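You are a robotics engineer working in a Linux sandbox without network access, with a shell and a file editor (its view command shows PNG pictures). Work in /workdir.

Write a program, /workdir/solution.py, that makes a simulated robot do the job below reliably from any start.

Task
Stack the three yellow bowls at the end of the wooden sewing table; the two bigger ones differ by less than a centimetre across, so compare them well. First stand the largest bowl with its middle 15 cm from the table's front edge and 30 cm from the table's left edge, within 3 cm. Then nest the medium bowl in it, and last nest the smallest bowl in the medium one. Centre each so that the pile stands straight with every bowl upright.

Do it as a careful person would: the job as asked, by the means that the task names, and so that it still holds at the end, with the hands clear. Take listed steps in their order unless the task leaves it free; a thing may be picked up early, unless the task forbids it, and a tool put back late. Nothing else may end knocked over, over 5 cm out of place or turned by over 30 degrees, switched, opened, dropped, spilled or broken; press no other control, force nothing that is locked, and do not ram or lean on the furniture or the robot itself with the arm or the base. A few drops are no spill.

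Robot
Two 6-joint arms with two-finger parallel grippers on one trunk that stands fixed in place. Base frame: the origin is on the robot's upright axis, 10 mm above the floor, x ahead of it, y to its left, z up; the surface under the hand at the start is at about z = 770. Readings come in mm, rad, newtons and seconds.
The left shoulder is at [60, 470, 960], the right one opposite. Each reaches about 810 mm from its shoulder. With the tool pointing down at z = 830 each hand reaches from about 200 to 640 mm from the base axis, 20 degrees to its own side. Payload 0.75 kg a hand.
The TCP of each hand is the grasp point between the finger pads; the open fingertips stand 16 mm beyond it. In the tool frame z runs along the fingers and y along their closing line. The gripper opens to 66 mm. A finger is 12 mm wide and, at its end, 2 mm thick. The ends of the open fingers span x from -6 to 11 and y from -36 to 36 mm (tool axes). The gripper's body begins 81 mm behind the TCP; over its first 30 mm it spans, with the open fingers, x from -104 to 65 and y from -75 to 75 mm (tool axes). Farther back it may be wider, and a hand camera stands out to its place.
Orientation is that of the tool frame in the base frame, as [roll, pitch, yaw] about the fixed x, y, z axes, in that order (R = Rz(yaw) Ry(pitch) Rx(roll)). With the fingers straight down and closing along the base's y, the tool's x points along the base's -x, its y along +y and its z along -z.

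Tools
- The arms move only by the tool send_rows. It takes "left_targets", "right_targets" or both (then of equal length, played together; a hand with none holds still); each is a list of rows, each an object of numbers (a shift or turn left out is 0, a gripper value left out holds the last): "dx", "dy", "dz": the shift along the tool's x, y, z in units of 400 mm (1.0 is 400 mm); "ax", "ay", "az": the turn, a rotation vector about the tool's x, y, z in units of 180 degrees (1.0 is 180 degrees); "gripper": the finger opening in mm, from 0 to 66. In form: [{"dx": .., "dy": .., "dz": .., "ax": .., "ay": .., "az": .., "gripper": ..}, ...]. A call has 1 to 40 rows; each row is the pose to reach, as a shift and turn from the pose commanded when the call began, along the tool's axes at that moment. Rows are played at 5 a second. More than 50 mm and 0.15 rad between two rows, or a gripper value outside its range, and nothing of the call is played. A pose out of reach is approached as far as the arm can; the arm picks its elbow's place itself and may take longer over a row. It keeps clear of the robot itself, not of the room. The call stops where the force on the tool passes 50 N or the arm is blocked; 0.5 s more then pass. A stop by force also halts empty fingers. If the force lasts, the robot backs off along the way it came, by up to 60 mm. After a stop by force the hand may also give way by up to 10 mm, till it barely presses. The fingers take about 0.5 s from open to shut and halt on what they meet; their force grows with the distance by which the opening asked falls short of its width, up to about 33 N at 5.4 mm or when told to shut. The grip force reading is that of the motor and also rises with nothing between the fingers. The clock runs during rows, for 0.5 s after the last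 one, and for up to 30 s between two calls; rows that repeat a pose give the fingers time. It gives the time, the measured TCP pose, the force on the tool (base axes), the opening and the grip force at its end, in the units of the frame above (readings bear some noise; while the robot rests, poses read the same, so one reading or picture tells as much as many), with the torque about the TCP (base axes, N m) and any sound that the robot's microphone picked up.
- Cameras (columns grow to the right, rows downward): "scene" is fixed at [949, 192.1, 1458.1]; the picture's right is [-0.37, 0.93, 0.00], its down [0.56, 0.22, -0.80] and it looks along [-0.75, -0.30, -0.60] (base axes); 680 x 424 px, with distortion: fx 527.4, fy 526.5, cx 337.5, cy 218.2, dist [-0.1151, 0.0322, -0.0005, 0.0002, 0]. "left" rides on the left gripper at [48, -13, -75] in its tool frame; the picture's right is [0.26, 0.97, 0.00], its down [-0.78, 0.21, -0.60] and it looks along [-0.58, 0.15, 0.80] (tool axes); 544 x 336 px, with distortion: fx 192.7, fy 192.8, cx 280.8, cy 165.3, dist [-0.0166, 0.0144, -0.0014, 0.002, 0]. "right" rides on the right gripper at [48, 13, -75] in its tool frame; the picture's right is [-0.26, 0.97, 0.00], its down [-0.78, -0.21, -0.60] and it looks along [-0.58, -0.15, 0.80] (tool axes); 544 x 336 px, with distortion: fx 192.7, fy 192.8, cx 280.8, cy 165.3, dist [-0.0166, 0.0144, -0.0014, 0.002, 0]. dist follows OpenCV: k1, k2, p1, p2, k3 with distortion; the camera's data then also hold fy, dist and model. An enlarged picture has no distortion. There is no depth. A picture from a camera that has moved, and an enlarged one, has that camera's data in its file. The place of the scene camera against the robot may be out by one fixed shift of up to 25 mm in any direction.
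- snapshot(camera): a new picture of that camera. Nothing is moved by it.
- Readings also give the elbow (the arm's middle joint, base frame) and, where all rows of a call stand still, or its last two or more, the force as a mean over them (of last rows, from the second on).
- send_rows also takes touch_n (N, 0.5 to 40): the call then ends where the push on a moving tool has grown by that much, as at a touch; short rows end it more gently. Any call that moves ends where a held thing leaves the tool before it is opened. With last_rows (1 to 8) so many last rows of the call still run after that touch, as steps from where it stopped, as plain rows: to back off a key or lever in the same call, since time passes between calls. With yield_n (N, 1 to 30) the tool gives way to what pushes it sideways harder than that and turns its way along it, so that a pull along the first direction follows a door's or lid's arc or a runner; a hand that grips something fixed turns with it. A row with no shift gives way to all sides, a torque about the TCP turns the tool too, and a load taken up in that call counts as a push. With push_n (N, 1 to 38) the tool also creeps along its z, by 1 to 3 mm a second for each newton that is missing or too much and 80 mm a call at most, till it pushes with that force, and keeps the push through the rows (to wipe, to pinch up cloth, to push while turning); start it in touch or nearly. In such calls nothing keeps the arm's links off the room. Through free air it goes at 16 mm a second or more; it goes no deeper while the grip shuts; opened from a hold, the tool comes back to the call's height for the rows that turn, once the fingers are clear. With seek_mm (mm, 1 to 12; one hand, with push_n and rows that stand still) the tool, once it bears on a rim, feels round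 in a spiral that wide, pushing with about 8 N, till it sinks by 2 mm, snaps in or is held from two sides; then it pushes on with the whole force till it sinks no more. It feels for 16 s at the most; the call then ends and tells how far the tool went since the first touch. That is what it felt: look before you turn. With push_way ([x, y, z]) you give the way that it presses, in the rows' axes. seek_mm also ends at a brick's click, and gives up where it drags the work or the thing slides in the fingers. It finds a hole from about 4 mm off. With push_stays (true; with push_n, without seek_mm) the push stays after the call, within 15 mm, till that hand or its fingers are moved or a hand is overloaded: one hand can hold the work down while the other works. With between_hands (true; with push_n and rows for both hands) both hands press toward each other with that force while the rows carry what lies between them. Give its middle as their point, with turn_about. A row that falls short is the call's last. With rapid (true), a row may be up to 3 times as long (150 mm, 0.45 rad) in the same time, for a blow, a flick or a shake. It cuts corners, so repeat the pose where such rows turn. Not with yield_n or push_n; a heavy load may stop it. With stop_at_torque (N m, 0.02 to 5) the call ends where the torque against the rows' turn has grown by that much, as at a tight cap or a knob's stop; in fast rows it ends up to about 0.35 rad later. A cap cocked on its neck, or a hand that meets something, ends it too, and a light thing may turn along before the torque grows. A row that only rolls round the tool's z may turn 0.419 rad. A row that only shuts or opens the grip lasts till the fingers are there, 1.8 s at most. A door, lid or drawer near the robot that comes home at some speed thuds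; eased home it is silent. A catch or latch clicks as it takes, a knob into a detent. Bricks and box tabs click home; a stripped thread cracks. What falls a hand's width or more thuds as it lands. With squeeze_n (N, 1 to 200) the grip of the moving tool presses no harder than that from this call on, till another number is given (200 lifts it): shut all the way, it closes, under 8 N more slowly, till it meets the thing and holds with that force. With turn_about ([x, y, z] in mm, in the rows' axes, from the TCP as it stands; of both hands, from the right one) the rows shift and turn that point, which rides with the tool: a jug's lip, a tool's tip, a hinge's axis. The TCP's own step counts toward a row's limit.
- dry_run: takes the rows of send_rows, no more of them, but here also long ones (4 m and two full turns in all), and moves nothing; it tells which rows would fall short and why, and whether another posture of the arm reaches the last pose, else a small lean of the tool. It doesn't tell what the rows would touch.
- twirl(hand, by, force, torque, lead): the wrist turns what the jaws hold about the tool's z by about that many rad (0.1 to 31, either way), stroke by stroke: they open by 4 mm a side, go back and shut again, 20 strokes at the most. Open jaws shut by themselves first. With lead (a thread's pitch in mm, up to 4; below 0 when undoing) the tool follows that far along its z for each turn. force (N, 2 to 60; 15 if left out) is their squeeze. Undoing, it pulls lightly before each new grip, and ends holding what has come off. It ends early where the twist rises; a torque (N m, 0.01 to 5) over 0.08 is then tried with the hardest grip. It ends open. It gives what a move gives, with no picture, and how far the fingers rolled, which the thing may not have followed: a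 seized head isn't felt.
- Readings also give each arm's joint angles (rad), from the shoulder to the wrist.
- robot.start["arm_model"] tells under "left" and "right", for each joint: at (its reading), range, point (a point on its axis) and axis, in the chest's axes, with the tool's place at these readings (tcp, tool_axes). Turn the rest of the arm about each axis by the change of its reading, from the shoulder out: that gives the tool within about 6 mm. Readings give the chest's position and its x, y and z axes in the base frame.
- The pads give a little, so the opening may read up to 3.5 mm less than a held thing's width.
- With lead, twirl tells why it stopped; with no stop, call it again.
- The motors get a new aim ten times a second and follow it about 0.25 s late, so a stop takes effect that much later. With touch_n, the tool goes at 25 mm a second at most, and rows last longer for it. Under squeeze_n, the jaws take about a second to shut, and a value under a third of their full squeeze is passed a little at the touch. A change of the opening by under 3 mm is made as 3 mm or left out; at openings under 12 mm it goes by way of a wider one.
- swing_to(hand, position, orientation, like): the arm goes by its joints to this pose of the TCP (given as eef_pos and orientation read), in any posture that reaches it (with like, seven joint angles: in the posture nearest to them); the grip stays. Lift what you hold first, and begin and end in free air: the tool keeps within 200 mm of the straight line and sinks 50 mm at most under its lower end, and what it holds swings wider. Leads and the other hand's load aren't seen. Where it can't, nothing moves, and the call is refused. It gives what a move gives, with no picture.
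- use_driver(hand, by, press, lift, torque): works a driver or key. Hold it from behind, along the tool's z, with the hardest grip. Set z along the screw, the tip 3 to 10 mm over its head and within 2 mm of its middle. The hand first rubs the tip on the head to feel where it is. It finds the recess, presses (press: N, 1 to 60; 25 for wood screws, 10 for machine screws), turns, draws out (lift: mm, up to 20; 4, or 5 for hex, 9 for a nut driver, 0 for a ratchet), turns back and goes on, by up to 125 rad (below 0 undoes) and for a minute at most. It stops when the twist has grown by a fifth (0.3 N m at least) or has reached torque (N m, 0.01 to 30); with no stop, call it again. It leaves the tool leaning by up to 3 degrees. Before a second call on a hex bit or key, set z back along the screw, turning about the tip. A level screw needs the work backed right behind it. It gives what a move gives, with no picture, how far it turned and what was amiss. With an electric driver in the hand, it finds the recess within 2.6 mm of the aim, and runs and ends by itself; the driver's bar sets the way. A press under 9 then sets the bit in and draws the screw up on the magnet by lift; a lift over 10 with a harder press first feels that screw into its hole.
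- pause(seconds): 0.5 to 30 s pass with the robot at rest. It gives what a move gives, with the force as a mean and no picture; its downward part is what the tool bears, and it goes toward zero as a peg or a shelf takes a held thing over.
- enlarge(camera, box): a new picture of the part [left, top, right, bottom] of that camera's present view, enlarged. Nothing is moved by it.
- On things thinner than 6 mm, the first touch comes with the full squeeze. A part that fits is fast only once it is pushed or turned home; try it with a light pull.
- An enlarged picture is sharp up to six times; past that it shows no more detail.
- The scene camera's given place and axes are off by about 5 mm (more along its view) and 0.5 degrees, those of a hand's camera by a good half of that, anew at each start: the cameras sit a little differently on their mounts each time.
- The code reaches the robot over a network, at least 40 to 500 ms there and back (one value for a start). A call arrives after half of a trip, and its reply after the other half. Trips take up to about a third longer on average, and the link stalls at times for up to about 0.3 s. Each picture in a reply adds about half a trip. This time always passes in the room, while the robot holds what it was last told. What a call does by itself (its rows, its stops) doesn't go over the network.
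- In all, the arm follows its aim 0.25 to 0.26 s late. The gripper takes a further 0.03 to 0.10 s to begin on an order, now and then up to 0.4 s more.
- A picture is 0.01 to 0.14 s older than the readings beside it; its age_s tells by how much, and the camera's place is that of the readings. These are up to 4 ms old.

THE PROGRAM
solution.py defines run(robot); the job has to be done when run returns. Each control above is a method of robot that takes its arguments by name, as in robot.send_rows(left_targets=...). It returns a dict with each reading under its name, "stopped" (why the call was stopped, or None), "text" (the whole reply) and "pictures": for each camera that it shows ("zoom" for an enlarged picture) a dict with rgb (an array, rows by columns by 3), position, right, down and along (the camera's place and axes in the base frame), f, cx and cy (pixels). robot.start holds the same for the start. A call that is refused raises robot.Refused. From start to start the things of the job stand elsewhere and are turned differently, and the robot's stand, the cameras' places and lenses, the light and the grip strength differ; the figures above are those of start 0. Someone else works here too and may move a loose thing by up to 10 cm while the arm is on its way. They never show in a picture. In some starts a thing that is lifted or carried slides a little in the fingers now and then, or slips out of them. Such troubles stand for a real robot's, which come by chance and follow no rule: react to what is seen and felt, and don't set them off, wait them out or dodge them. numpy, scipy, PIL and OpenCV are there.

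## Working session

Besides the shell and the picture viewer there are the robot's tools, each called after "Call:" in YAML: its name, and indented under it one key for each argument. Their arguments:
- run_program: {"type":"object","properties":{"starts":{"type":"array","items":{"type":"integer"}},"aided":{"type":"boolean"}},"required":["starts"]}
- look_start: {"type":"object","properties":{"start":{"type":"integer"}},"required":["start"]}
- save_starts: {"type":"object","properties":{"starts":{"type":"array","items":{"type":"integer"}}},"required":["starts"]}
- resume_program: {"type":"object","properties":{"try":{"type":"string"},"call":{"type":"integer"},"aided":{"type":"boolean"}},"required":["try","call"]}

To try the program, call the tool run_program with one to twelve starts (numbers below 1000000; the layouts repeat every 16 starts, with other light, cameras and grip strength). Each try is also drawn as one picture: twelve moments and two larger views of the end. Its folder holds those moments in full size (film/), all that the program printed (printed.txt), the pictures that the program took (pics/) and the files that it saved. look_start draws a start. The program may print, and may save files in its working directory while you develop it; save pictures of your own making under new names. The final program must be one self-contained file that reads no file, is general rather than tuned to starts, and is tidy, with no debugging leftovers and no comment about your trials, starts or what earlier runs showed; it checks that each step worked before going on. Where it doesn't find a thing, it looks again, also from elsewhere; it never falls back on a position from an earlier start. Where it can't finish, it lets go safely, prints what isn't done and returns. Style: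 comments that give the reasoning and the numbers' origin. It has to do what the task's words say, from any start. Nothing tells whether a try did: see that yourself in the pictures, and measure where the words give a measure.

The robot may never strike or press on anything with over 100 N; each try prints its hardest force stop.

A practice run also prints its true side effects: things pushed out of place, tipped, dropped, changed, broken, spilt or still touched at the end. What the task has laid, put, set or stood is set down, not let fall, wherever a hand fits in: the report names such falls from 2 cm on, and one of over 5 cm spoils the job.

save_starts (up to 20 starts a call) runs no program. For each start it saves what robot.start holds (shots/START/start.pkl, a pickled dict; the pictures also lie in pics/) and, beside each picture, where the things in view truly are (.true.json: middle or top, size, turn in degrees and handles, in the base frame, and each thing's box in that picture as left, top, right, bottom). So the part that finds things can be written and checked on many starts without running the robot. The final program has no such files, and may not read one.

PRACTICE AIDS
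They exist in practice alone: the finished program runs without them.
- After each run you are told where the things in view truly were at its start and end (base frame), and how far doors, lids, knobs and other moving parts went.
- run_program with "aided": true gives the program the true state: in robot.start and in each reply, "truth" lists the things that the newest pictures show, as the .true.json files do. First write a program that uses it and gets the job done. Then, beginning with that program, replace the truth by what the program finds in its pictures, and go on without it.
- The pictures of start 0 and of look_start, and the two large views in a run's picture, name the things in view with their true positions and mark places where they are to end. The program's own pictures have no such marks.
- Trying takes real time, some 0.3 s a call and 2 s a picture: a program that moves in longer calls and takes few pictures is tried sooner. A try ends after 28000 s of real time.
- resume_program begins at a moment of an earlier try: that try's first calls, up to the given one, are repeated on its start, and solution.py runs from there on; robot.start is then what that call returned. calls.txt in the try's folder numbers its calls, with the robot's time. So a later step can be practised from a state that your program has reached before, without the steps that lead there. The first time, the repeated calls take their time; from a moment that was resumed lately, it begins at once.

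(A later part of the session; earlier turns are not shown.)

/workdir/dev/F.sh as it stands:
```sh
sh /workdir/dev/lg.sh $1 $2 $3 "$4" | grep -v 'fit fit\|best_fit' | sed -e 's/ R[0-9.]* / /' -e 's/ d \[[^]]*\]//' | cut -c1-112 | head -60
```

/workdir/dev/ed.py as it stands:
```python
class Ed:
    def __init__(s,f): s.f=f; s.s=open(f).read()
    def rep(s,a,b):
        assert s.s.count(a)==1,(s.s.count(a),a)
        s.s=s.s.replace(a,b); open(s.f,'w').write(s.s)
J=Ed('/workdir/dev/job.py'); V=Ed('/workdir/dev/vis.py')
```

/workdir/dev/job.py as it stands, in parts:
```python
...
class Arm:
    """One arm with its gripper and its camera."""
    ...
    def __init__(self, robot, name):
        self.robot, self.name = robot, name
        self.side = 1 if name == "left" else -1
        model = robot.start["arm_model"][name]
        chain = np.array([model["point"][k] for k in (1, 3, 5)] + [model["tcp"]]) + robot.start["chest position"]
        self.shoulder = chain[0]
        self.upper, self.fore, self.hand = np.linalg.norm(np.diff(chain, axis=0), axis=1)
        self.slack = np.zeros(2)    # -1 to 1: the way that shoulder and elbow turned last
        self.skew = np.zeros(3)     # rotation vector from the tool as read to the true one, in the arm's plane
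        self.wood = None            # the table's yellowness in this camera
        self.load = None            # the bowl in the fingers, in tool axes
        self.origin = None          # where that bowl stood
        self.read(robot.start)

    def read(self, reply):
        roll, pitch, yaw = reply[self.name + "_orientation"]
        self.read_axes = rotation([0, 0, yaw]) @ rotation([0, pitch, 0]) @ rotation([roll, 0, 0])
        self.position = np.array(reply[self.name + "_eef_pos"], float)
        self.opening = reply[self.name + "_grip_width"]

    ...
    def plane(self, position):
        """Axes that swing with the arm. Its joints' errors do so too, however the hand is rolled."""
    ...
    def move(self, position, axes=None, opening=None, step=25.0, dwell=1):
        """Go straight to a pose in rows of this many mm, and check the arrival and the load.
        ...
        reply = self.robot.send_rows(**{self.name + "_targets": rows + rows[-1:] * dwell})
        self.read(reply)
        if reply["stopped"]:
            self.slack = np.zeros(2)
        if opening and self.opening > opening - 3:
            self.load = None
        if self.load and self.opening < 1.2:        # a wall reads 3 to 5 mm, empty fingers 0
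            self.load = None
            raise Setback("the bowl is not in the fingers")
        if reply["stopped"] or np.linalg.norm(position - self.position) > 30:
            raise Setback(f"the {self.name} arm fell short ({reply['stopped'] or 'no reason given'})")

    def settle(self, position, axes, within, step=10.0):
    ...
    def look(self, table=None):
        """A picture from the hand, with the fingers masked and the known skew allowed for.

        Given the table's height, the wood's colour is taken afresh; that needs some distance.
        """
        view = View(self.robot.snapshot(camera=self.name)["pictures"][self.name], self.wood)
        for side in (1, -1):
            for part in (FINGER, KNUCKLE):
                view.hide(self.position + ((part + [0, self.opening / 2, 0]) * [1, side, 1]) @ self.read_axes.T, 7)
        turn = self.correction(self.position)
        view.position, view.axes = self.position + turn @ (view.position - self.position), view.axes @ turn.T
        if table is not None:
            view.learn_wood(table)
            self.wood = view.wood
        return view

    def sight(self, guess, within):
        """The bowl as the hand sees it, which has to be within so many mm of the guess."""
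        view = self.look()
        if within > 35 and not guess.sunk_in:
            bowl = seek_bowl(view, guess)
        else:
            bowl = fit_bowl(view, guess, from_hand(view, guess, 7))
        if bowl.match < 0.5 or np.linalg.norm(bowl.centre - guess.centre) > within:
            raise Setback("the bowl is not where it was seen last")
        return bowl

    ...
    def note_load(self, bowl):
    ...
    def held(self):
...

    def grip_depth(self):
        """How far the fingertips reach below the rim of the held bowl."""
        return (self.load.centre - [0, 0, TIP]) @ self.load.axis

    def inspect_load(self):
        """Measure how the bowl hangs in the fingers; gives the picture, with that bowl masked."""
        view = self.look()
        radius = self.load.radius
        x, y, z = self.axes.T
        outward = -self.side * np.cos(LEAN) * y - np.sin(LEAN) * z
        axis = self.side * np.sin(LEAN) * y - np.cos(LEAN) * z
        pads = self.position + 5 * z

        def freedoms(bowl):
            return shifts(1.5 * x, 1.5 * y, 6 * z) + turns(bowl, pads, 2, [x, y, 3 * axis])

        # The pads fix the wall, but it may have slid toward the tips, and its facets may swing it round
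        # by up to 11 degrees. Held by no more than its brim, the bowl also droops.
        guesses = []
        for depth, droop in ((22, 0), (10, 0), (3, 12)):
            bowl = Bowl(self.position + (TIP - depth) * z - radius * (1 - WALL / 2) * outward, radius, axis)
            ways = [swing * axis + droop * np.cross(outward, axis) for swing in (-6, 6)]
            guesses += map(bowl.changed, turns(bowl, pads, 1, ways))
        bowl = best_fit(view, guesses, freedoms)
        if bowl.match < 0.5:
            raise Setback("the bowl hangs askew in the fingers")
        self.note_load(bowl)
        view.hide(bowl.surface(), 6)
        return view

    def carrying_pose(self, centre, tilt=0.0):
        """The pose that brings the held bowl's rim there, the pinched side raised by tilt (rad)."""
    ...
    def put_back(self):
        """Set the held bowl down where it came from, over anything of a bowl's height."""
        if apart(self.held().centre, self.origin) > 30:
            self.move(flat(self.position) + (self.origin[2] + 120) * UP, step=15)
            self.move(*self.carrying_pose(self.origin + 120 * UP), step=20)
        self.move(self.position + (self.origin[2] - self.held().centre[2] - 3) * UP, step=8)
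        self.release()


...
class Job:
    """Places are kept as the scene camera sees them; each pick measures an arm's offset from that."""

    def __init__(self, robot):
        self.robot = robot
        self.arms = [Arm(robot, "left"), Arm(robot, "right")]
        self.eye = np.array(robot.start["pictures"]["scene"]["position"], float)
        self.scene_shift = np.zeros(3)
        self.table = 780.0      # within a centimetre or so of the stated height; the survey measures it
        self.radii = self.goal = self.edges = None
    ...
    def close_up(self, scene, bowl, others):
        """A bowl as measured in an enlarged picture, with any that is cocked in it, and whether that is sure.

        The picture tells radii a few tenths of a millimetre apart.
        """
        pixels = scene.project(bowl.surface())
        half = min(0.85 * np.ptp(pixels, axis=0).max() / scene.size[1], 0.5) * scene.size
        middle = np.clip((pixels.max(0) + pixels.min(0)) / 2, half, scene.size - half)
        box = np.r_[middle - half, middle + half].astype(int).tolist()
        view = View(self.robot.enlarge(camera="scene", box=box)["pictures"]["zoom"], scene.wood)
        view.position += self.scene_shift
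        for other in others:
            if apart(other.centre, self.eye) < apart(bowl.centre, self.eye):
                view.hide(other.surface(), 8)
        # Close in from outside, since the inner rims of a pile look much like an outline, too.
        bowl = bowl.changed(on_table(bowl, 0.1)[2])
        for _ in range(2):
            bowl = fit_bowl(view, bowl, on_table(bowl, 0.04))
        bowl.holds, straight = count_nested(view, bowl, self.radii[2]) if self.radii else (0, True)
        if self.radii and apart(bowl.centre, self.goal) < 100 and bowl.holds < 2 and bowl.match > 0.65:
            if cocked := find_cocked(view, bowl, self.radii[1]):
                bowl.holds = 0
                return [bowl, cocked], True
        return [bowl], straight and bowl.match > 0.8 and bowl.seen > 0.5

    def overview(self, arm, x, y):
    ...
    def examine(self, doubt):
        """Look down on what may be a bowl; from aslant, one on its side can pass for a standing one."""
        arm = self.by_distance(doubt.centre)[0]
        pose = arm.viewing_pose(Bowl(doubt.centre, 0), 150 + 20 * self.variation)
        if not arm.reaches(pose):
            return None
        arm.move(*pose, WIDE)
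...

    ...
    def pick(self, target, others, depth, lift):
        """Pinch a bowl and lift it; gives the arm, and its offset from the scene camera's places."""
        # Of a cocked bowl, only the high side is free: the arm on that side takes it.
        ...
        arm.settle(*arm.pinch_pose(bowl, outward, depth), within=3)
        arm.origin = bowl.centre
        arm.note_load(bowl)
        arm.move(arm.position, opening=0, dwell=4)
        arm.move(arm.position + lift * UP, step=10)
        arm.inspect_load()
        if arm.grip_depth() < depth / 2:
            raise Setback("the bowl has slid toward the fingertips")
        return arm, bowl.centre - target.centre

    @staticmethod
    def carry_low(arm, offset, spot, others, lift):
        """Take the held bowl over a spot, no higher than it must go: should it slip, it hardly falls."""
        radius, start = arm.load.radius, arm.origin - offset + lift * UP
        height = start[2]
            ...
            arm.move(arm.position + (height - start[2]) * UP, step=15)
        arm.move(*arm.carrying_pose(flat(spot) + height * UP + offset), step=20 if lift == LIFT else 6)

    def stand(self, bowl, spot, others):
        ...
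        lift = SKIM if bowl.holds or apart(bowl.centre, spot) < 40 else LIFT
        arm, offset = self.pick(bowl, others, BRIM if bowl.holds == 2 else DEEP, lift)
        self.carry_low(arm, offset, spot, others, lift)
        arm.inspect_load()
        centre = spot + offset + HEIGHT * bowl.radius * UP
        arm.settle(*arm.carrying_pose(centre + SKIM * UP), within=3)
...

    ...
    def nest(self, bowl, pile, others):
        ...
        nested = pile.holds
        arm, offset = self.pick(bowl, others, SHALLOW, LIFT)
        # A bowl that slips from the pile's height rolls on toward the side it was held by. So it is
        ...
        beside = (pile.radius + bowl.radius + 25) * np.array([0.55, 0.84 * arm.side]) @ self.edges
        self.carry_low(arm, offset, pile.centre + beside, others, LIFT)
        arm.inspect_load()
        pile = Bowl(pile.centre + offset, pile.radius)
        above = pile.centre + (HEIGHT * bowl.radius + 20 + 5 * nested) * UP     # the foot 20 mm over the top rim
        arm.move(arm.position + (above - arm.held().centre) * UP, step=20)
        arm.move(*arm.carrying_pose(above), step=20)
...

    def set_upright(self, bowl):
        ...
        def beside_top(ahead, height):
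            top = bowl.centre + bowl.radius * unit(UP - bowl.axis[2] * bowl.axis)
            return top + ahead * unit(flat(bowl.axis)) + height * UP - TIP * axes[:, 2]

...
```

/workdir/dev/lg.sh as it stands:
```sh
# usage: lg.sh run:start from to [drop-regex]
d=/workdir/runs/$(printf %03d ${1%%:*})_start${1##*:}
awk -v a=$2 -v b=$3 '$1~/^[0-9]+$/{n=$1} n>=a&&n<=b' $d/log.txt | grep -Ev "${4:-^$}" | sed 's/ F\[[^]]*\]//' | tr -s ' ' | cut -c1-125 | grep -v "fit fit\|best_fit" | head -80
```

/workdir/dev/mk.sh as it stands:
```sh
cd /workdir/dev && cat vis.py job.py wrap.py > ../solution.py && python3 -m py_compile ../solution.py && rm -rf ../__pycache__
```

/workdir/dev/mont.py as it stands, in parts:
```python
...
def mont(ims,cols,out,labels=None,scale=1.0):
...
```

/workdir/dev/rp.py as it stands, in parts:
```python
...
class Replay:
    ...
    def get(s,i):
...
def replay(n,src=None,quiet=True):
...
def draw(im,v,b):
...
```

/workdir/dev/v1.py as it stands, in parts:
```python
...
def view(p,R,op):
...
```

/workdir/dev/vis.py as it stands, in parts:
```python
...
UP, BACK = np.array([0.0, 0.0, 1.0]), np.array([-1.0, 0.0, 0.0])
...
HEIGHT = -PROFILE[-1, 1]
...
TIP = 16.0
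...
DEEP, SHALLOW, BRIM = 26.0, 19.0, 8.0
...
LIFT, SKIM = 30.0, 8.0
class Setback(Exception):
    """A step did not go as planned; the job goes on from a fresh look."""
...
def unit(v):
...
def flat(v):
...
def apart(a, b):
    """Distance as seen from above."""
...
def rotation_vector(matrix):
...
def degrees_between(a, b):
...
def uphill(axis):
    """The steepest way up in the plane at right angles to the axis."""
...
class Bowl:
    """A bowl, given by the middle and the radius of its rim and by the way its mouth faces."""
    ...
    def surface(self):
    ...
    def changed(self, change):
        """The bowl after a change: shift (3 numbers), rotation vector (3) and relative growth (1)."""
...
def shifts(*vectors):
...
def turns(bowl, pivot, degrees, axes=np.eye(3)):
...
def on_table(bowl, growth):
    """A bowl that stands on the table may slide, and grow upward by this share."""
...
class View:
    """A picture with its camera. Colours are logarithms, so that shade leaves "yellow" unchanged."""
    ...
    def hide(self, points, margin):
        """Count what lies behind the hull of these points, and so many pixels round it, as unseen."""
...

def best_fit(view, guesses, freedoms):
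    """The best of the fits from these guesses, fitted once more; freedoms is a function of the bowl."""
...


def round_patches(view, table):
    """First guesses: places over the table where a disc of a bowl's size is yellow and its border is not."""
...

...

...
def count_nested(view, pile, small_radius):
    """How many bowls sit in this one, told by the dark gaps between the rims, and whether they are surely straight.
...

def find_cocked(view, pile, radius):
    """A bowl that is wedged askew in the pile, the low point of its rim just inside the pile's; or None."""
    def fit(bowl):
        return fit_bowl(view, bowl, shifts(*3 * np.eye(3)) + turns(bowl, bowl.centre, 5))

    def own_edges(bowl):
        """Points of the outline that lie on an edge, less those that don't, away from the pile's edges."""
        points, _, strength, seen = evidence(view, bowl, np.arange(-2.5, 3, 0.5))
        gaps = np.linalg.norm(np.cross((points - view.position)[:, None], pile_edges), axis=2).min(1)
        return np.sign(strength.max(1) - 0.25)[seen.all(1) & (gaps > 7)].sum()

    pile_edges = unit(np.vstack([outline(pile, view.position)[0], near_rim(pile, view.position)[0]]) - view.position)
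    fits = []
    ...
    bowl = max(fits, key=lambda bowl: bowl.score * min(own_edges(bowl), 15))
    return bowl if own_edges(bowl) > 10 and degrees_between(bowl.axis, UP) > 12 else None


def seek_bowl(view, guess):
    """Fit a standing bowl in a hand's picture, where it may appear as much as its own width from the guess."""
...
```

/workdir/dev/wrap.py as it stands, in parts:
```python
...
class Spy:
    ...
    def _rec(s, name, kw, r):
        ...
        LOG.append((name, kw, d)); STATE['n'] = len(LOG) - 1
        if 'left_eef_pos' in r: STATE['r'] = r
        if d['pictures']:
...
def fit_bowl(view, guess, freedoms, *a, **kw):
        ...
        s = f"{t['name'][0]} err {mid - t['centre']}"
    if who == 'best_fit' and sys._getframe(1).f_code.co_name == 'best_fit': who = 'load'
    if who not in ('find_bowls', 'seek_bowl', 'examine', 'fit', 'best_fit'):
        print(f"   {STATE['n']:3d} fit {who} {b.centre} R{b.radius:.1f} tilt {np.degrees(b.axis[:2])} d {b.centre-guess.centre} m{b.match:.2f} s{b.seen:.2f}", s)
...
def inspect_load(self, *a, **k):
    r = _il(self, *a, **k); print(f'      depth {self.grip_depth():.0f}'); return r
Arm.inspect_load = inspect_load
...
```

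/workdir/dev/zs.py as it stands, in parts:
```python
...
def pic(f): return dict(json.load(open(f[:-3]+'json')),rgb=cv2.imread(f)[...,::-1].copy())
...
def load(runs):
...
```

```bash
cd /workdir/dev; cat > t34.py <<'E'
from zs import *
import vis,re
from vis import *
from rp import draw,mont
np.set_printoptions(precision=0,suppress=True)
src=open('vis.py').read(); src=src[src.index('def find_cocked'):src.index('def seek_bowl')]
exec(re.sub(r'    return bowl if own.*','    return bowl, own_edges(bowl)',src))
nm=lambda z:z['f'].split('/')[3][1:3]+':'+z['f'].split('/')[3][9:]+':'+z['f'][-12:-9]
Z=[z for z in load([int(x) for x in sys.argv[1:]]) if z['b'][1]>66 and z['m']>.5 and z['atgoal']]
U=[]
for z in Z:
    if all(np.linalg.norm(z['b'][0]-u['b'][0])>3 or z['n']!=u['n'] or nm(z)[:-4]!=nm(u)[:-4] for u in U): U.append(z)
def f(z):
    v=View(pic(z['f']),z['wood']); p=Bowl(*z['b']); c=count_nested(v,p,.76*p.radius)
    if c[0]==2: return None
    b,n=find_cocked(v,p,p.radius*.95); im=cv2.imread(z['f']); draw(im,v,b)
    return (nm(z),round(z['m'],2),c[0],int(c[1]),'tilt',round(degrees_between(b.axis,UP)),'head',round(np.degrees(np.arctan2(*b.axis[1::-1]))),round(b.match,2),round(b.score,2),n),im[:,130:550]
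with Pool(2) as P: R=[r for r in P.map(f,U) if r]
print(len(R)); R=sorted([r for r in R if r[0][5]>11],key=lambda r:-r[0][-1])[:18]
for r in R: print(*r[0])
R=[r for r in R if r[0][0][:2]>'30'][:8]
mont([r[1] for r in R],4,'a.png',[r[0][0] for r in R],scale=.7)
E
python3 t34.py 24 26 28 34 37
```

```text
51
24:28:178 0.86 1 0 tilt 47 head -76 0.93 0.62 48.0
28:28:117 0.87 1 0 tilt 47 head 161 0.71 0.48 33.0
37:4:101 0.93 1 1 tilt 53 head -126 1.0 0.47 29.0
34:168:089 0.99 1 0 tilt 23 head -112 0.96 0.64 26.0
26:28:116 0.81 1 1 tilt 46 head -119 0.91 0.49 19.0
28:28:084 0.82 1 0 tilt 49 head -124 0.93 0.52 19.0
24:28:083 0.81 1 0 tilt 49 head -124 0.93 0.52 18.0
24:28:148 0.89 1 1 tilt 47 head -96 0.87 0.56 17.0
26:28:085 0.87 1 1 tilt 44 head -120 0.79 0.48 12.0
26:28:090 0.87 1 1 tilt 49 head -118 0.87 0.48 12.0
34:163:089 0.98 1 1 tilt 19 head -135 0.86 0.33 10.0
37:4:192 0.97 1 1 tilt 52 head -67 0.6 0.29 10.0
24:28:202 0.97 1 1 tilt 38 head -162 0.86 0.37 9.0
37:3:085 0.72 1 1 tilt 13 head 141 0.7 0.4 7.0
24:28:239 1.0 1 1 tilt 38 head -153 0.77 0.33 6.0
34:167:117 0.99 1 1 tilt 38 head -144 0.77 0.31 6.0
37:5:214 0.98 1 1 tilt 48 head -113 0.59 0.24 6.0
34:167:134 1.0 1 1 tilt 37 head -150 0.68 0.33 5.0
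```

View /workdir/dev/a.png

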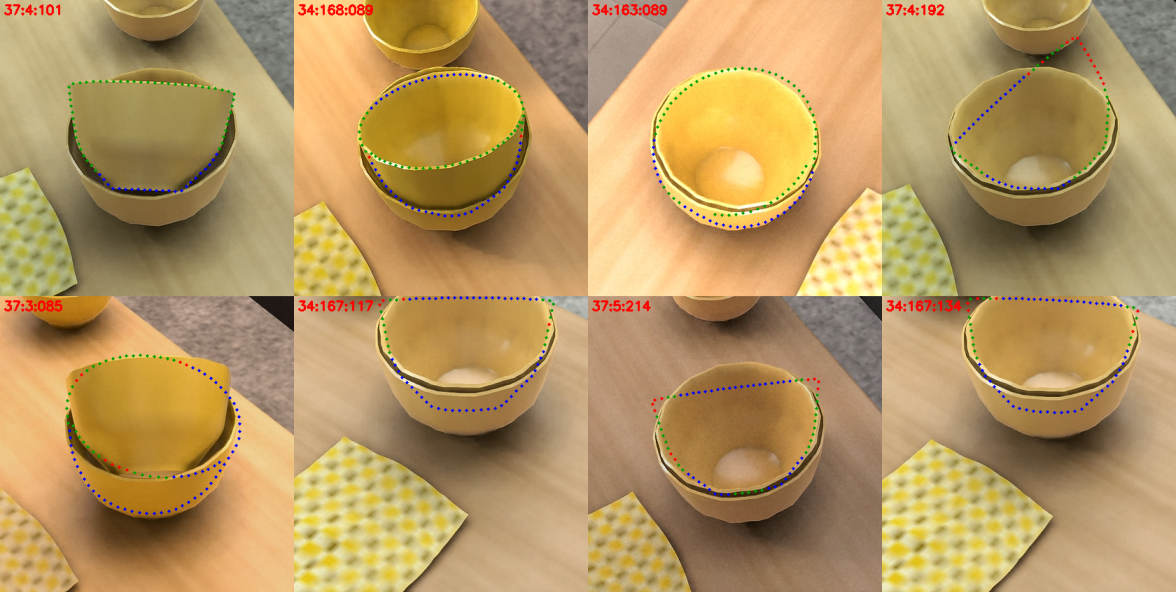

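```bash
cd /workdir/dev; python3 - <<'E'
from ed import *
V.rep('''    return bowl if own_edges(bowl) > 10 and degrees_between(bowl.axis, UP) > 12 else None
''','''    # Mere shading within a straight pile scores about 0.3, and true edges 0.5 and more.
    return bowl if own_edges(bowl) > 10 and bowl.score > 0.42 and degrees_between(bowl.axis, UP) > 12 else None
''')
V.rep('def find_cocked(view, pile, radius):','def find_cocked(view, pile, pile_radius, radius):')
V.rep('''    pile_edges = unit(''','''    # The cocked bowl's outline draws the pile's own fit too large.
    pile = fit_bowl(view, pile.changed(on_table(pile, pile_radius / pile.radius - 1)[2]), on_table(pile, 0))
    pile_edges = unit(''')
J.rep('find_cocked(view, bowl, self.radii[1])','find_cocked(view, bowl, *self.radii[:2])')
s=open('t34.py').read()
s=s.replace("b,n=find_cocked(v,p,p.radius*.95);","""l=[l for l in open(z['f'].split('pics')[0]+'log.txt') if l.startswith('SURVEY')] if os.path.exists(z['f'].split('pics')[0]+'log.txt') else []
    r=np.median([y['b'][1] for y in Z if nm(y)[:-4]==nm(z)[:-4] and y['m']>.95] or [p.radius])
    b,n=find_cocked(v,p,r,r*.95);""")
s=s.replace("R=sorted([r for r in R if r[0][5]>11],key=lambda r:-r[0][-1])[:18]","R=sorted([r for r in R if r[0][5]>11 and r[0][-1]>4],key=lambda r:-r[0][-2])[:20]")
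open('t34.py','w').write(s)
E
python3 t34.py 10 11 12 13 14 15 16 17 18 19 24 26 28 30 33 34 37
```

```text
158
34:168:089 0.99 1 0 tilt 23 head -112 0.94 0.64 28.0
24:28:178 0.86 1 0 tilt 47 head -76 0.95 0.62 48.0
24:28:148 0.89 1 1 tilt 46 head -97 0.89 0.56 19.0
37:3:085 0.72 1 1 tilt 49 head -120 0.83 0.53 24.0
24:28:083 0.81 1 0 tilt 49 head -125 0.91 0.52 18.0
28:28:084 0.82 1 0 tilt 48 head -125 0.91 0.52 15.0
34:167:117 0.99 1 1 tilt 33 head 5 0.76 0.51 6.0
26:28:116 0.81 1 1 tilt 46 head -119 0.89 0.5 19.0
26:28:085 0.87 1 1 tilt 46 head -116 0.82 0.48 13.0
28:28:117 0.87 1 0 tilt 46 head 161 0.73 0.48 31.0
26:28:090 0.87 1 1 tilt 46 head -116 0.8 0.47 12.0
37:4:101 0.93 1 1 tilt 54 head -126 0.98 0.47 30.0
10:2:103 0.99 1 1 tilt 26 head 14 0.68 0.4 5.0
11:15:123 0.93 1 1 tilt 47 head -143 0.73 0.38 10.0
24:28:202 0.97 1 1 tilt 37 head -158 0.83 0.36 8.0
33:163:085 0.98 1 1 tilt 14 head -149 0.97 0.36 6.0
14:10:083 0.96 1 1 tilt 37 head -138 0.68 0.32 9.0
33:166:101 0.99 1 1 tilt 37 head 86 0.76 0.32 7.0
34:163:089 0.98 1 1 tilt 15 head -150 0.91 0.32 8.0
34:167:134 1.0 1 1 tilt 38 head -150 0.68 0.32 5.0
```

```bash
cd /workdir/dev; python3 - <<'E'
from ed import *
J.rep('''                bowl.holds = 0
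                return [bowl, cocked], True
        return [bowl], straight and bowl.match > 0.8 and bowl.seen > 0.5
''','''                return [cocked.sunk_in, cocked], True
        # From aslant, a bowl on its side can pass for a standing one: every other setback raises the bar.
        least_match = (0.8, 0.93, 0.8, 1.0)[len(self.setbacks) % 4]
        return [bowl], straight and bowl.match > least_match and bowl.seen > 0.5
''')
J.rep('''        """Look down on what may be a bowl; from aslant, one on its side can pass for a standing one."""''','''        """Look down on what may be a bowl; gives it, standing or tipped, or None."""''')
# offset as attribute
J.rep('''        self.load = None            # the bowl in the fingers, in tool axes
        self.origin = None          # where that bowl stood
''','''        self.offset = np.zeros(3)   # from a place as the scene camera sees it to where this arm finds it
        self.load = None            # the bowl in the fingers, in tool axes
        self.origin = None          # where that bowl stood
        self.ceiling = 0.0          # the highest that it has been carried
''')
J.rep('''        """Pinch a bowl and lift it; gives the arm, and its offset from the scene camera's places."""''','''        """Pinch a bowl and lift it; gives the arm that holds it."""''')
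J.rep('''        arm.origin = bowl.centre
        arm.note_load(bowl)
''','''        if not target.sunk_in:
            arm.offset = bowl.centre - target.centre
        arm.origin, arm.ceiling = bowl.centre, bowl.centre[2]
        arm.note_load(bowl)
''')
J.rep('''        arm.inspect_load()
        if arm.grip_depth() < depth / 2:
            raise Setback("the bowl has slid toward the fingertips")
        return arm, bowl.centre - target.centre
''','''        arm.inspect_load(least_depth=depth / 2)
        return arm
''')
J.rep('''    def grip_depth(self):
        """How far the fingertips reach below the rim of the held bowl."""
        return (self.load.centre - [0, 0, TIP]) @ self.load.axis

    def inspect_load(self):
        """Measure how the bowl hangs in the fingers; gives the picture, with that bowl masked."""
''','''    def inspect_load(self, least_depth=-np.inf):
        """Measure how the bowl hangs in the fingers, whose tips have to be so far below its rim.

        Gives the picture, with that bowl masked.
        """
''')
J.rep('''        self.note_load(bowl)
        view.hide(bowl.surface(), 6)
''','''        self.note_load(bowl)
        if (self.load.centre - [0, 0, TIP]) @ self.load.axis < least_depth:
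            raise Setback("the bowl has slid toward the fingertips")
        view.hide(bowl.surface(), 6)
''')
J.rep('def carry_low(arm, offset, spot, others, lift):','def carry_low(arm, spot, others, lift):')
J.rep('arm.origin - offset + lift * UP','arm.origin - arm.offset + lift * UP')
J.rep('height * UP + offset), step','height * UP + arm.offset), step')
J.rep('''        arm, offset = self.pick(bowl, others, BRIM if bowl.holds == 2 else DEEP, lift)
        self.carry_low(arm, offset, spot, others, lift)
        arm.inspect_load()
        centre = spot + offset +''','''        arm = self.pick(bowl, others, BRIM if bowl.holds == 2 else DEEP, lift)
        self.carry_low(arm, spot, others, lift)
        arm.inspect_load()
        centre = spot + arm.offset +''')
J.rep('arm, offset = self.pick(bowl, others, SHALLOW, LIFT)','arm = self.pick(bowl, others, SHALLOW, LIFT)')
J.rep('''        self.carry_low(arm, offset, pile.centre + beside, others, LIFT)
        arm.inspect_load()
        pile = Bowl(pile.centre + offset, pile.radius)
        above = pile.centre + (HEIGHT * bowl.radius + 20 + 5 * nested) * UP     # the foot 20 mm over the top rim
''','''        self.carry_low(arm, pile.centre + beside, others, LIFT)
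        arm.inspect_load(least_depth=BRIM)
        pile = Bowl(pile.centre + arm.offset, pile.radius)
        above = pile.centre + (HEIGHT * bowl.radius + 22 + 5 * nested) * UP     # the foot 22 mm over the top rim
''')
J.rep('''        """Set the held bowl down where it came from, over anything of a bowl's height."""
        if apart(self.held().centre, self.origin) > 30:
            self.move(flat(self.position) + (self.origin[2] + 120) * UP, step=15)
            self.move(*self.carrying_pose(self.origin + 120 * UP), step=20)
''','''        """Set the held bowl down where it came from, going back as high as it came."""
        if apart(self.held().centre, self.origin) > 30:
            self.move(self.position + (self.ceiling - self.held().centre[2]) * UP, step=15)
            self.move(*self.carrying_pose(flat(self.origin) + self.ceiling * UP), step=20)
''')
J.rep('''            raise Setback("the bowl is not in the fingers")
''','''            raise Setback("the bowl is not in the fingers")
        if self.load:
            self.ceiling = max(self.ceiling, self.held().centre[2])
''')
J.rep('''    """Places are kept as the scene camera sees them; each pick measures an arm's offset from that."""''','''    """The steps of the job. Places are kept as the scene camera sees them."""''')
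J.rep("top = bowl.centre + bowl.radius * unit(UP - bowl.axis[2] * bowl.axis)","top = bowl.centre + bowl.radius * uphill(bowl.axis)")
W=Ed('wrap.py'); W.rep("self.grip_depth():.0f","(self.load.centre - [0, 0, TIP]) @ self.load.axis:.0f")
E
sh F.sh 37:2 95 140 'park|close_up|sight|seek' | grep -B14 -A8 'pile is not'
```

```text
 109 fit load [476.1 77.3 936.4] tilt [1.6 4.4] m0.76 s0.46 m err [1. 0.1 6. ]
 depth 22
110 t154 l _move<nest n3 at [430 125 965] err [ 1.4 -0.3 0.3] w3.4 
111 t156 l _move<nest n9 at [348 0 974] err [-0.6 1. 6.9] w3.4 
 TRUE m [381 -61 934] tilt 3 foot 891 70.25
 112 fit load [384.8 -60.8 973.6] tilt [-1.3 -1.2] m0.68 s0.57 m err [ 4.7 1. -2. ]
 depth 16
 112 fit nest [385.4 -59.9 868.7] tilt [0. 0.] m0.96 s0.38 l err [ 5.4 7.1 -0.9]
113 t158 l _move<settle n4 at [348 5 940] err [-0.9 3.1 -4.5] w3.4 
114 t159 l _move<settle n2 at [350 1 946] err [ 0.9 -0.1 1.4] w3.4 
 TRUE m [381 -61 906] tilt 1 foot 863 70.25
 115 fit load [386.1 -54.1 913.1] tilt [ 6.7 -17.5] m0.57 s0.65 m err [ 0.2 19.6 -32.1]
 depth 4
 115 fit nest [385.4 -59.6 868.7] tilt [0. 0.] m0.00 s0.00 l err [ 5.4 7.4 -1. ]
Setback: the pile is not where it was seen last.
116 t161 l _move<put_back n4 at [351 1 980] err [ 1.1 -0.8 -4.4] w3.4 
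117 t163 l _move<put_back n8 at [399 121 996] err [-1.1 0.9 1.2] w3.4 
118 t167 l _move<put_back n17 at [401 119 878] err [ 2.2 -1.8 5.8] w3.4 
 TRUE m [450 59 864] tilt 18 foot 821 70.25
120 t169 l _move<release n5 at [401 119 878] err [-0.5 0.3 -0.4] w16.4 
121 t172 l _move<release n8 at [393 128 928] err [ 1.3 -1.8 2.5] w16.4 
 TRUE l [379 -70 826] tilt 0 foot 781 74.0
 TRUE m [451 57 824] tilt 0 foot 781 70.25
```

```bash
cd /workdir/dev; cat > t35.py <<'E'
from rp import *
import vis
np.set_printoptions(precision=1,suppress=True)
m=replay(sys.argv[1]); ims=[]; lab=[]
for n in map(int,sys.argv[2:]):
    F=[f for f in m.FITS if f['n']==n and f['who']=='best_fit']
    for f in F: b=f['fit']; print(n,b.centre,np.degrees(b.axis[:2]),round(b.match,2),round(b.score,2),round(b.seen,2))
    for f in (F[0],F[-1]):
        im=f['view'].rgb[...,::-1].copy(); v=f['view']; v.maps=np.dstack([v.maps[...,:2],np.ones_like(v.maps[...,0])]); draw(im,v,f['fit']); ims.append(im); lab.append(n)
mont(ims,2,'a.png',lab)
E
python3 t35.py 37:2 109 115
```

```text
109 [476.4  77.1 936.1] [1.4 3.3] 0.68 0.39 0.46
109 [477.6  76.9 936. ] [1.9 3.4] 0.63 0.38 0.46
109 [479.5  75.9 926.8] [1.3 0.8] 0.71 0.34 0.56
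109 [478.9  76.2 933. ] [0.3 3.8] 0.62 0.36 0.48
109 [472.5  66.1 906.7] [ 8.1 -5.2] 0.33 0.14 0.58
109 [478.   70.3 908.7] [ 7.7 -5.6] 0.31 0.12 0.59
109 [476.1  77.3 936.4] [1.6 4.4] 0.76 0.43 0.46
115 [384.  -59.2 948.6] [ 0.5 -2.6] 0.6 0.31 0.53
115 [388.6 -56.  946.2] [ 1.1 -0.8] 0.56 0.3 0.51
115 [388.4 -58.7 944.3] [-0.6  0.2] 0.47 0.29 0.56
115 [389.3 -58.  943.3] [-0.3  0.1] 0.59 0.32 0.54
115 [386.8 -55.1 911.9] [  7.3 -16.4] 0.54 0.32 0.66
115 [387.7 -54.7 911.6] [  7.3 -16. ] 0.54 0.31 0.64
115 [386.1 -54.1 913.1] [  6.7 -17.5] 0.57 0.38 0.65
```

View /workdir/dev/a.png

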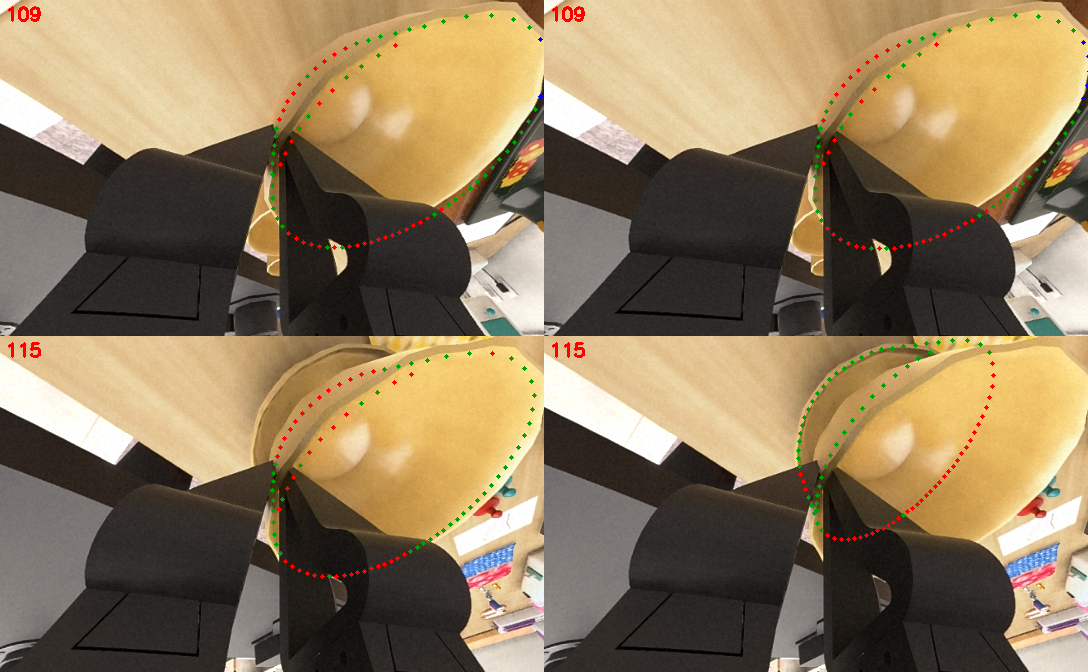

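```bash
cd /workdir/dev; python3 - <<'E'
from ed import *
V.rep(V.s[V.s.index('def best_fit'):V.s.index('def round_patches')],'')
J.rep('''        def freedoms(bowl):
            return shifts(1.5 * x, 1.5 * y, 6 * z) + turns(bowl, pads, 2, [x, y, 3 * axis])
''','''        def fit(bowl):
            return fit_bowl(view, bowl, shifts(1.5 * x, 1.5 * y, 6 * z) + turns(bowl, pads, 2, [x, y, 3 * axis]))

        def merit(bowl):
            """A change has to be plain to see, or the rim of a bowl below might pass for the held one's."""
            return bowl.score - np.linalg.norm(bowl.centre - self.held().centre) / 250
''')
J.rep('''        bowl = best_fit(view, guesses, freedoms)
        if bowl.match < 0.5:''','''        bowl = fit(max(map(fit, guesses), key=merit))
        if bowl.match < 0.45:''')
W=Ed('wrap.py'); W.rep("""    if who == 'best_fit' and sys._getframe(1).f_code.co_name == 'best_fit': who = 'load'
""","""    if who == 'fit' and guess.match > 0 and f.f_back.f_code.co_name == 'inspect_load': who = 'load'
""")
E
cat vis.py job.py > /tmp/cur.py
cat > t36.py <<'E'
# present inspect_load on the recorded in-hand pictures, against truth
from rp import *
from multiprocessing import Pool
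import os
np.set_printoptions(precision=0,suppress=True)
c=load('/tmp/cur.py')
def data(r):
    f='/tmp/il_'+r
    if os.path.exists(f): return pickle.load(open(f,'rb'))
    m=replay(r); o=[]; seen=set()
    for x in m.FITS:
        if x['who'] in('sight','inspect_load','best_fit','fit') and x['n'] not in seen and m.R.L[x['n']][1].get('camera') in('left','right'):
            n=x['n']; seen.add(n); rd=[l[2] for l in m.R.L[:n] if 'left_eef_pos' in l[2]][-1]; h=m.R.L[n][1]['camera']
            pic=m.R.get(n)['pictures'][h]; turn=x['axes'].T@np.array([pic[k] for k in('right','down','along')]); p=np.array(rd[h+'_eef_pos'])
            o.append(dict(n=n,who=x['who'],rd=rd,h=h,pic=pic if x['who']!='sight' else None,wood=x['view'].wood,T=x['T'],turn=turn,fit=(x['fit'].centre,x['fit'].radius,x['fit'].axis)))
    o=(m.R.L[0][2],o); pickle.dump(o,open(f,'wb')); return o
def one(r):
    st,D=data(r); out=[]
    for d in D:
        class R:
            start=st
            def snapshot(s,camera): return dict(pictures={camera:d['pic']})
        a=c.Arm(R(),d['h']); a.read(d['rd']); a.wood=d['wood']; a.skew=a.plane(a.position).T@c.rotation_vector(d['turn'])
        def err(b):
            t=min(d['T'].values(),key=lambda t:np.linalg.norm(b.middle-t['centre'])+15*abs((t['size'][0]+t['size'][1])/4-b.radius)) if d['who']=='sight' else d['T'][name]
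            return b.middle-t['centre'],t
        if d['who']=='sight': b=c.Bowl(*d['fit']); a.note_load(b); ld=a.load; e0,t=err(b); name=t['name']; continue
        a.load=ld
        try: a.inspect_load(); ld=a.load; e,t=err(a.held()); e=e-e0; out.append((np.linalg.norm(e[:2]),abs(e[2]),r,d['n'],name[0],e,round(c.degrees_between(a.held().axis,c.UP)),t['tilt']))
        except c.Setback: out.append((99,99,r,d['n'],name[0],d['T'][name]['tilt']))
    return out
R=['30:21','30:19','30:30','30:92','30:83']+[f'34:{s}' for s in(163,165,167,168,169)]+[f'37:{s}' for s in(0,1,2,5)]+sys.argv[1:]
with Pool(2) as P: o=sum(P.map(one,R),[])
a=np.array([x[:2] for x in o]); print(len(a),np.percentile(a,[50,90,97],axis=0).T.round(1).tolist())
for x in sorted(o,key=lambda x:-np.hypot(*x[:2]))[:8]+[x for x in o if x[-1]>9]: print(*x[2:])
E
time python3 t36.py
```

```text
148 [[3.5, 8.7, 10.1], [2.4, 6.1, 9.3]]
37:0 147 s [  7.   7. -21.] 1 15
37:0 144 s [  4.   5. -18.] 4 18
37:2 139 m [ -7. -10.  -5.] 3 1
37:0 141 s [ 3. -4. 12.] 2 19
37:2 147 m [-1. -9. -7.] 0 4
37:2 109 m [-3. -8.  7.] 5 3
34:169 84 l [  5.   1. -10.] 2 1
30:83 59 m [  2. -10.  -3.] 5 2
34:169 107 m [-1.  1.  5.] 15 15
37:0 138 s [ 4.  1. -7.] 1 19
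37:0 141 s [ 3. -4. 12.] 2 19
37:0 144 s [  4.   5. -18.] 4 18
37:0 147 s [  7.   7. -21.] 1 15
real	2m6.671s
user	3m18.394s
sys	0m7.356s
```

```bash
cd /workdir/dev; sh F.sh 37:0 124 152 'park|close_up' | head -50; python3 t35.py 37:0 138 147 >/dev/null
```

```text
125 t169 r _move<examine n22 at [ 442 -160 988] err [ 2.8 -1.6 -10. ] w66.0 
 127 fit examine [ 470.6 -132.5 836.7] axis [ 4.3 -4.4 99.8] m0.86 s1.00
 stock [([397, -31], 77.0, 1, False), ([471, -133], 57.9, 0, False)]
129 t178 r _move<pick n13 at [ 406 -190 943] err [ 0.5 -2.6 -6.8] w43.8 
 130 fit seek [ 484.9 -137. 851.8] tilt [-3.6 -0.3] m0.69 s0.86
131 t181 r _move<pick n6 at [ 429 -178 884] err [-2. 2. -0.1] w43.8 
 132 fit sight [ 477.9 -142.3 854.2] tilt [-0.5 -1.6] m0.67 s0.80 s err [ 12.2 -15.4 9.8]
133 t182 r _move<pick n5 at [ 435 -178 851] err [0.1 0.5 1. ] w43.8 
 134 fit sight [ 475.2 -139.6 845.1] tilt [ 1.9 -3.6] m0.83 s0.77 s err [ 8.1 -11.5 0.7]
135 t184 r _move<settle n2 at [ 435 -179 846] err [ 1.8 -1.5 -0.2] w43.8 
136 t185 r _move<pick n5 at [ 434 -178 845] err [-1. 0.1 -1. ] w3.4 
137 t187 r _move<pick n5 at [ 433 -179 866] err [-1.4 -0.4 -9. ] w3.4 
 TRUE s [ 465 -130 831] tilt 19 foot 797 57.5
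 138 fit load [ 478.9 -143.8 864.3] tilt [1.4 0. ] m0.65 s0.58 s err [ 13.1 -13.8 -0.1]
 depth 15
139 t189 r _move<carry_low n5 at [ 434 -179 914] err [ 0.8 0. -0.2] w3.6 
140 t190 r _move<carry_low n3 at [ 438 -204 928] err [-2.8 0.9 0.1] w3.6 
 TRUE s [ 474 -159 893] tilt 19 foot 859 57.5
 141 fit load [ 484.7 -175.1 938.9] tilt [-1.4 -0.7] m0.70 s0.55 s err [ 11.5 -15.7 12.5]
 depth 25
142 t192 r _move<nest n3 at [ 439 -204 955] err [0.7 0.2 2.1] w3.6 
143 t194 r _move<nest n9 at [370 -84 958] err [ 4.2 -3.1 4.1] w3.6 
 TRUE s [392 -29 922] tilt 18 foot 888 57.5
 144 fit load [406.6 -34.5 934.1] tilt [ 2.5 -1.9] m0.74 s0.61 s err [ 13.1 -4.4 -21.3]
 depth -9
 144 fit nest [398.5 -35.6 869.7] tilt [0. 0.] m0.93 s0.39 l err [ 4.5 -4.6 9.4]
145 t195 r _move<settle n3 at [361 -86 950] err [-1.3 -1. -6.8] w3.6 
146 t197 r _move<settle n2 at [361 -85 957] err [-1. 0.3 0.1] w3.6 
 TRUE s [383 -31 920] tilt 15 foot 886 57.5
 147 fit load [397.8 -35.7 932.9] tilt [-0.6 0.4] m0.70 s0.61 s err [ 15.2 -4.9 -20.6]
 depth -9
 147 fit nest [398.1 -35.5 869.4] tilt [0. 0.] m0.93 s0.39 l err [ 4.1 -4.5 9. ]
148 t199 r _move<settle n5 at [362 -82 928] err [0.2 3.1 5.7] w3.6 
149 t200 r _move<settle n2 at [363 -84 922] err [ 0.9 1. -0.1] w3.6 
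150 t201 r _move<settle n6 at [365 -82 902] err [ 0.9 -0.4 1.5] w3.6 
 TRUE s [385 -30 862] tilt 17 foot 828 57.5
152 t204 r _move<release n5 at [365 -82 903] err [-0.2 -0.4 0.3] w16.4 
```

View /workdir/dev/a.png

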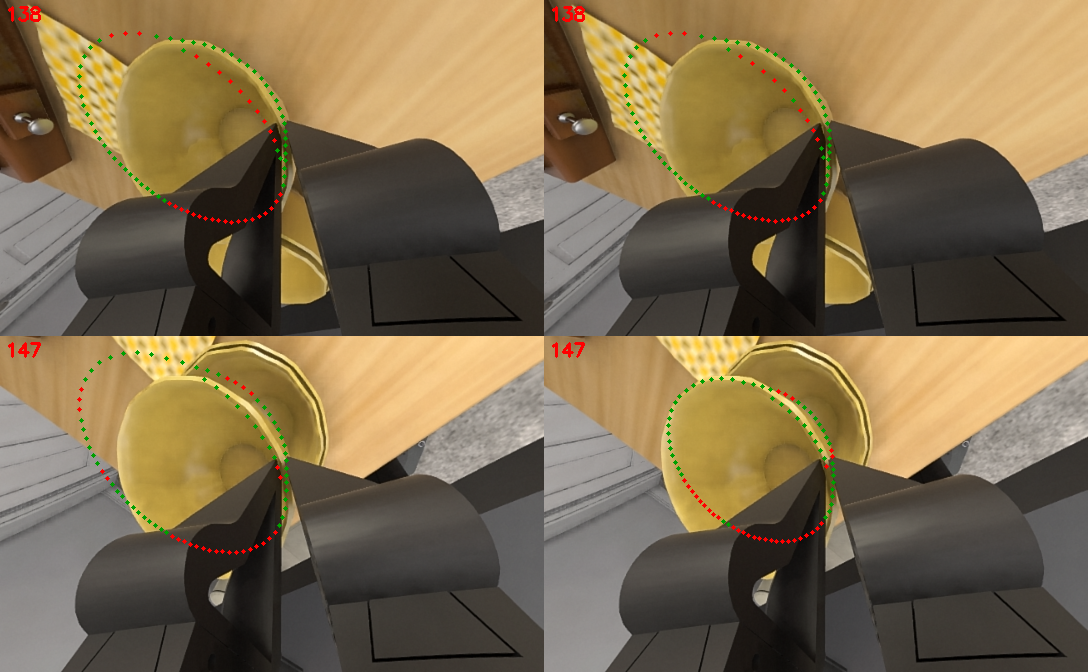

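```bash
cd /workdir/dev; python3 - <<'E'
from ed import *
J.rep('''            return bowl.score - np.linalg.norm(bowl.centre - self.held().centre) / 250
''','''            change = np.r_[bowl.centre - before.centre, radius * (bowl.axis - before.axis)]
            return bowl.score - np.linalg.norm(change) / 250
''')
J.rep('''        view = self.look()
        radius = self.load.radius
''','''        view, before, radius = self.look(), self.held(), self.load.radius
''')
J.rep('''        # by up to 11 degrees. Held by no more than its brim, the bowl also droops.
        guesses = []
        for depth, droop in ((22, 0), (10, 0), (3, 12)):''','''        # by up to 11 degrees. A bowl droops if held by no more than its brim, and hangs rolled if it leaned.
        guesses = []
        for depth, droop, roll in ((22, 0, 0), (10, 0, 0), (3, 12, 0), (16, 0, -15), (16, 0, 15)):''')
J.rep("droop * np.cross(outward, axis) for swing","droop * np.cross(outward, axis) + roll * y for swing")
E
cat vis.py job.py > /tmp/cur.py; time python3 t36.py
```

```text
148 [[3.6, 8.8, 10.6], [2.4, 5.7, 7.9]]
34:167 83 m [ -7. -11.  20.] 15 2
34:169 39 l [ 5. 14.  3.] 16 2
30:30 61 m [12. -2. -5.] 1 4
37:2 139 m [ -7. -10.  -5.] 3 1
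30:30 63 m [ 9. -4. -5.] 2 3
37:2 147 m [-1. -9. -7.] 0 4
37:2 109 m [-3. -8.  7.] 5 3
34:169 84 l [  5.   1. -10.] 2 1
34:169 107 m [-1.  1.  5.] 15 15
37:0 138 s [-0.  6. -4.] 15 19
37:0 141 s [-4.  6. -2.] 16 19
37:0 144 s [-3.  5. -1.] 16 18
37:0 147 s [-3.  6. -0.] 13 15
real	0m21.217s
user	0m34.972s
sys	0m0.397s
```

```bash
cd /workdir/dev; for k in 2 3; do sed "s/radius \* (bowl.axis - before.axis)/$k * radius * (bowl.axis - before.axis)/" job.py | cat vis.py - > /tmp/cur.py; python3 t36.py; done
```

```text
148 [[3.6, 8.7, 10.5], [2.3, 6.1, 9.3]]
34:169 107 m [  9. -11.  35.] 4 15
34:167 83 m [ -7. -11.  20.] 15 2
30:30 61 m [12. -2. -5.] 1 4
37:0 141 s [ 3. -4. 12.] 2 19
30:30 63 m [ 9. -4. -5.] 2 3
37:2 147 m [-1. -9. -7.] 0 4
37:2 109 m [-3. -8.  7.] 5 3
34:169 84 l [  5.   1. -10.] 2 1
34:169 107 m [  9. -11.  35.] 4 15
37:0 138 s [ 5.  2. -8.] 3 19
37:0 141 s [ 3. -4. 12.] 2 19
37:0 144 s [-3.  5. -1.] 16 18
37:0 147 s [-3.  6. -0.] 13 15
148 [[3.6, 8.6, 10.6], [2.3, 6.1, 9.3]]
34:169 107 m [  9. -11.  35.] 4 15
30:30 58 m [ 10.   1. -10.] 0 5
30:30 61 m [12. -2. -5.] 1 4
37:0 141 s [ 3. -4. 12.] 2 19
34:169 155 m [ -2. -11.  -4.] 2 3
30:30 63 m [ 9. -4. -5.] 2 3
37:2 147 m [-1. -9. -7.] 0 4
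37:2 109 m [-3. -8.  7.] 5 3
34:169 107 m [  9. -11.  35.] 4 15
37:0 138 s [ 5.  2. -8.] 3 19
37:0 141 s [ 3. -4. 12.] 2 19
37:0 144 s [-3.  5. -1.] 16 18
37:0 147 s [-3.  6. -0.] 13 15
```

```bash
cd /workdir/dev; python3 - <<'E'
from ed import *
J.rep('''            change = np.r_[bowl.centre - before.centre, radius * (bowl.axis - before.axis)]
            return bowl.score - np.linalg.norm(change) / 250
''','''            return bowl.score - np.linalg.norm(bowl.centre - before.centre) / 250
''')
J.rep('''        # by up to 11 degrees. A bowl droops if held by no more than its brim, and hangs rolled if it leaned.
        guesses = []
        for depth, droop, roll in ((22, 0, 0), (10, 0, 0), (3, 12, 0), (16, 0, -15), (16, 0, 15)):''','''        # by up to 11 degrees. Held by no more than its brim, the bowl also droops.
        guesses = []
        for depth, droop in ((22, 0), (10, 0), (3, 12)):''')
J.rep("droop * np.cross(outward, axis) + roll * y for swing","droop * np.cross(outward, axis) for swing")
E
sh fin.sh; sh mk.sh; cat droptest.py >> ../solution.py
```

```text
unused ['_', '__init__', 'run'] 1115 lines
```

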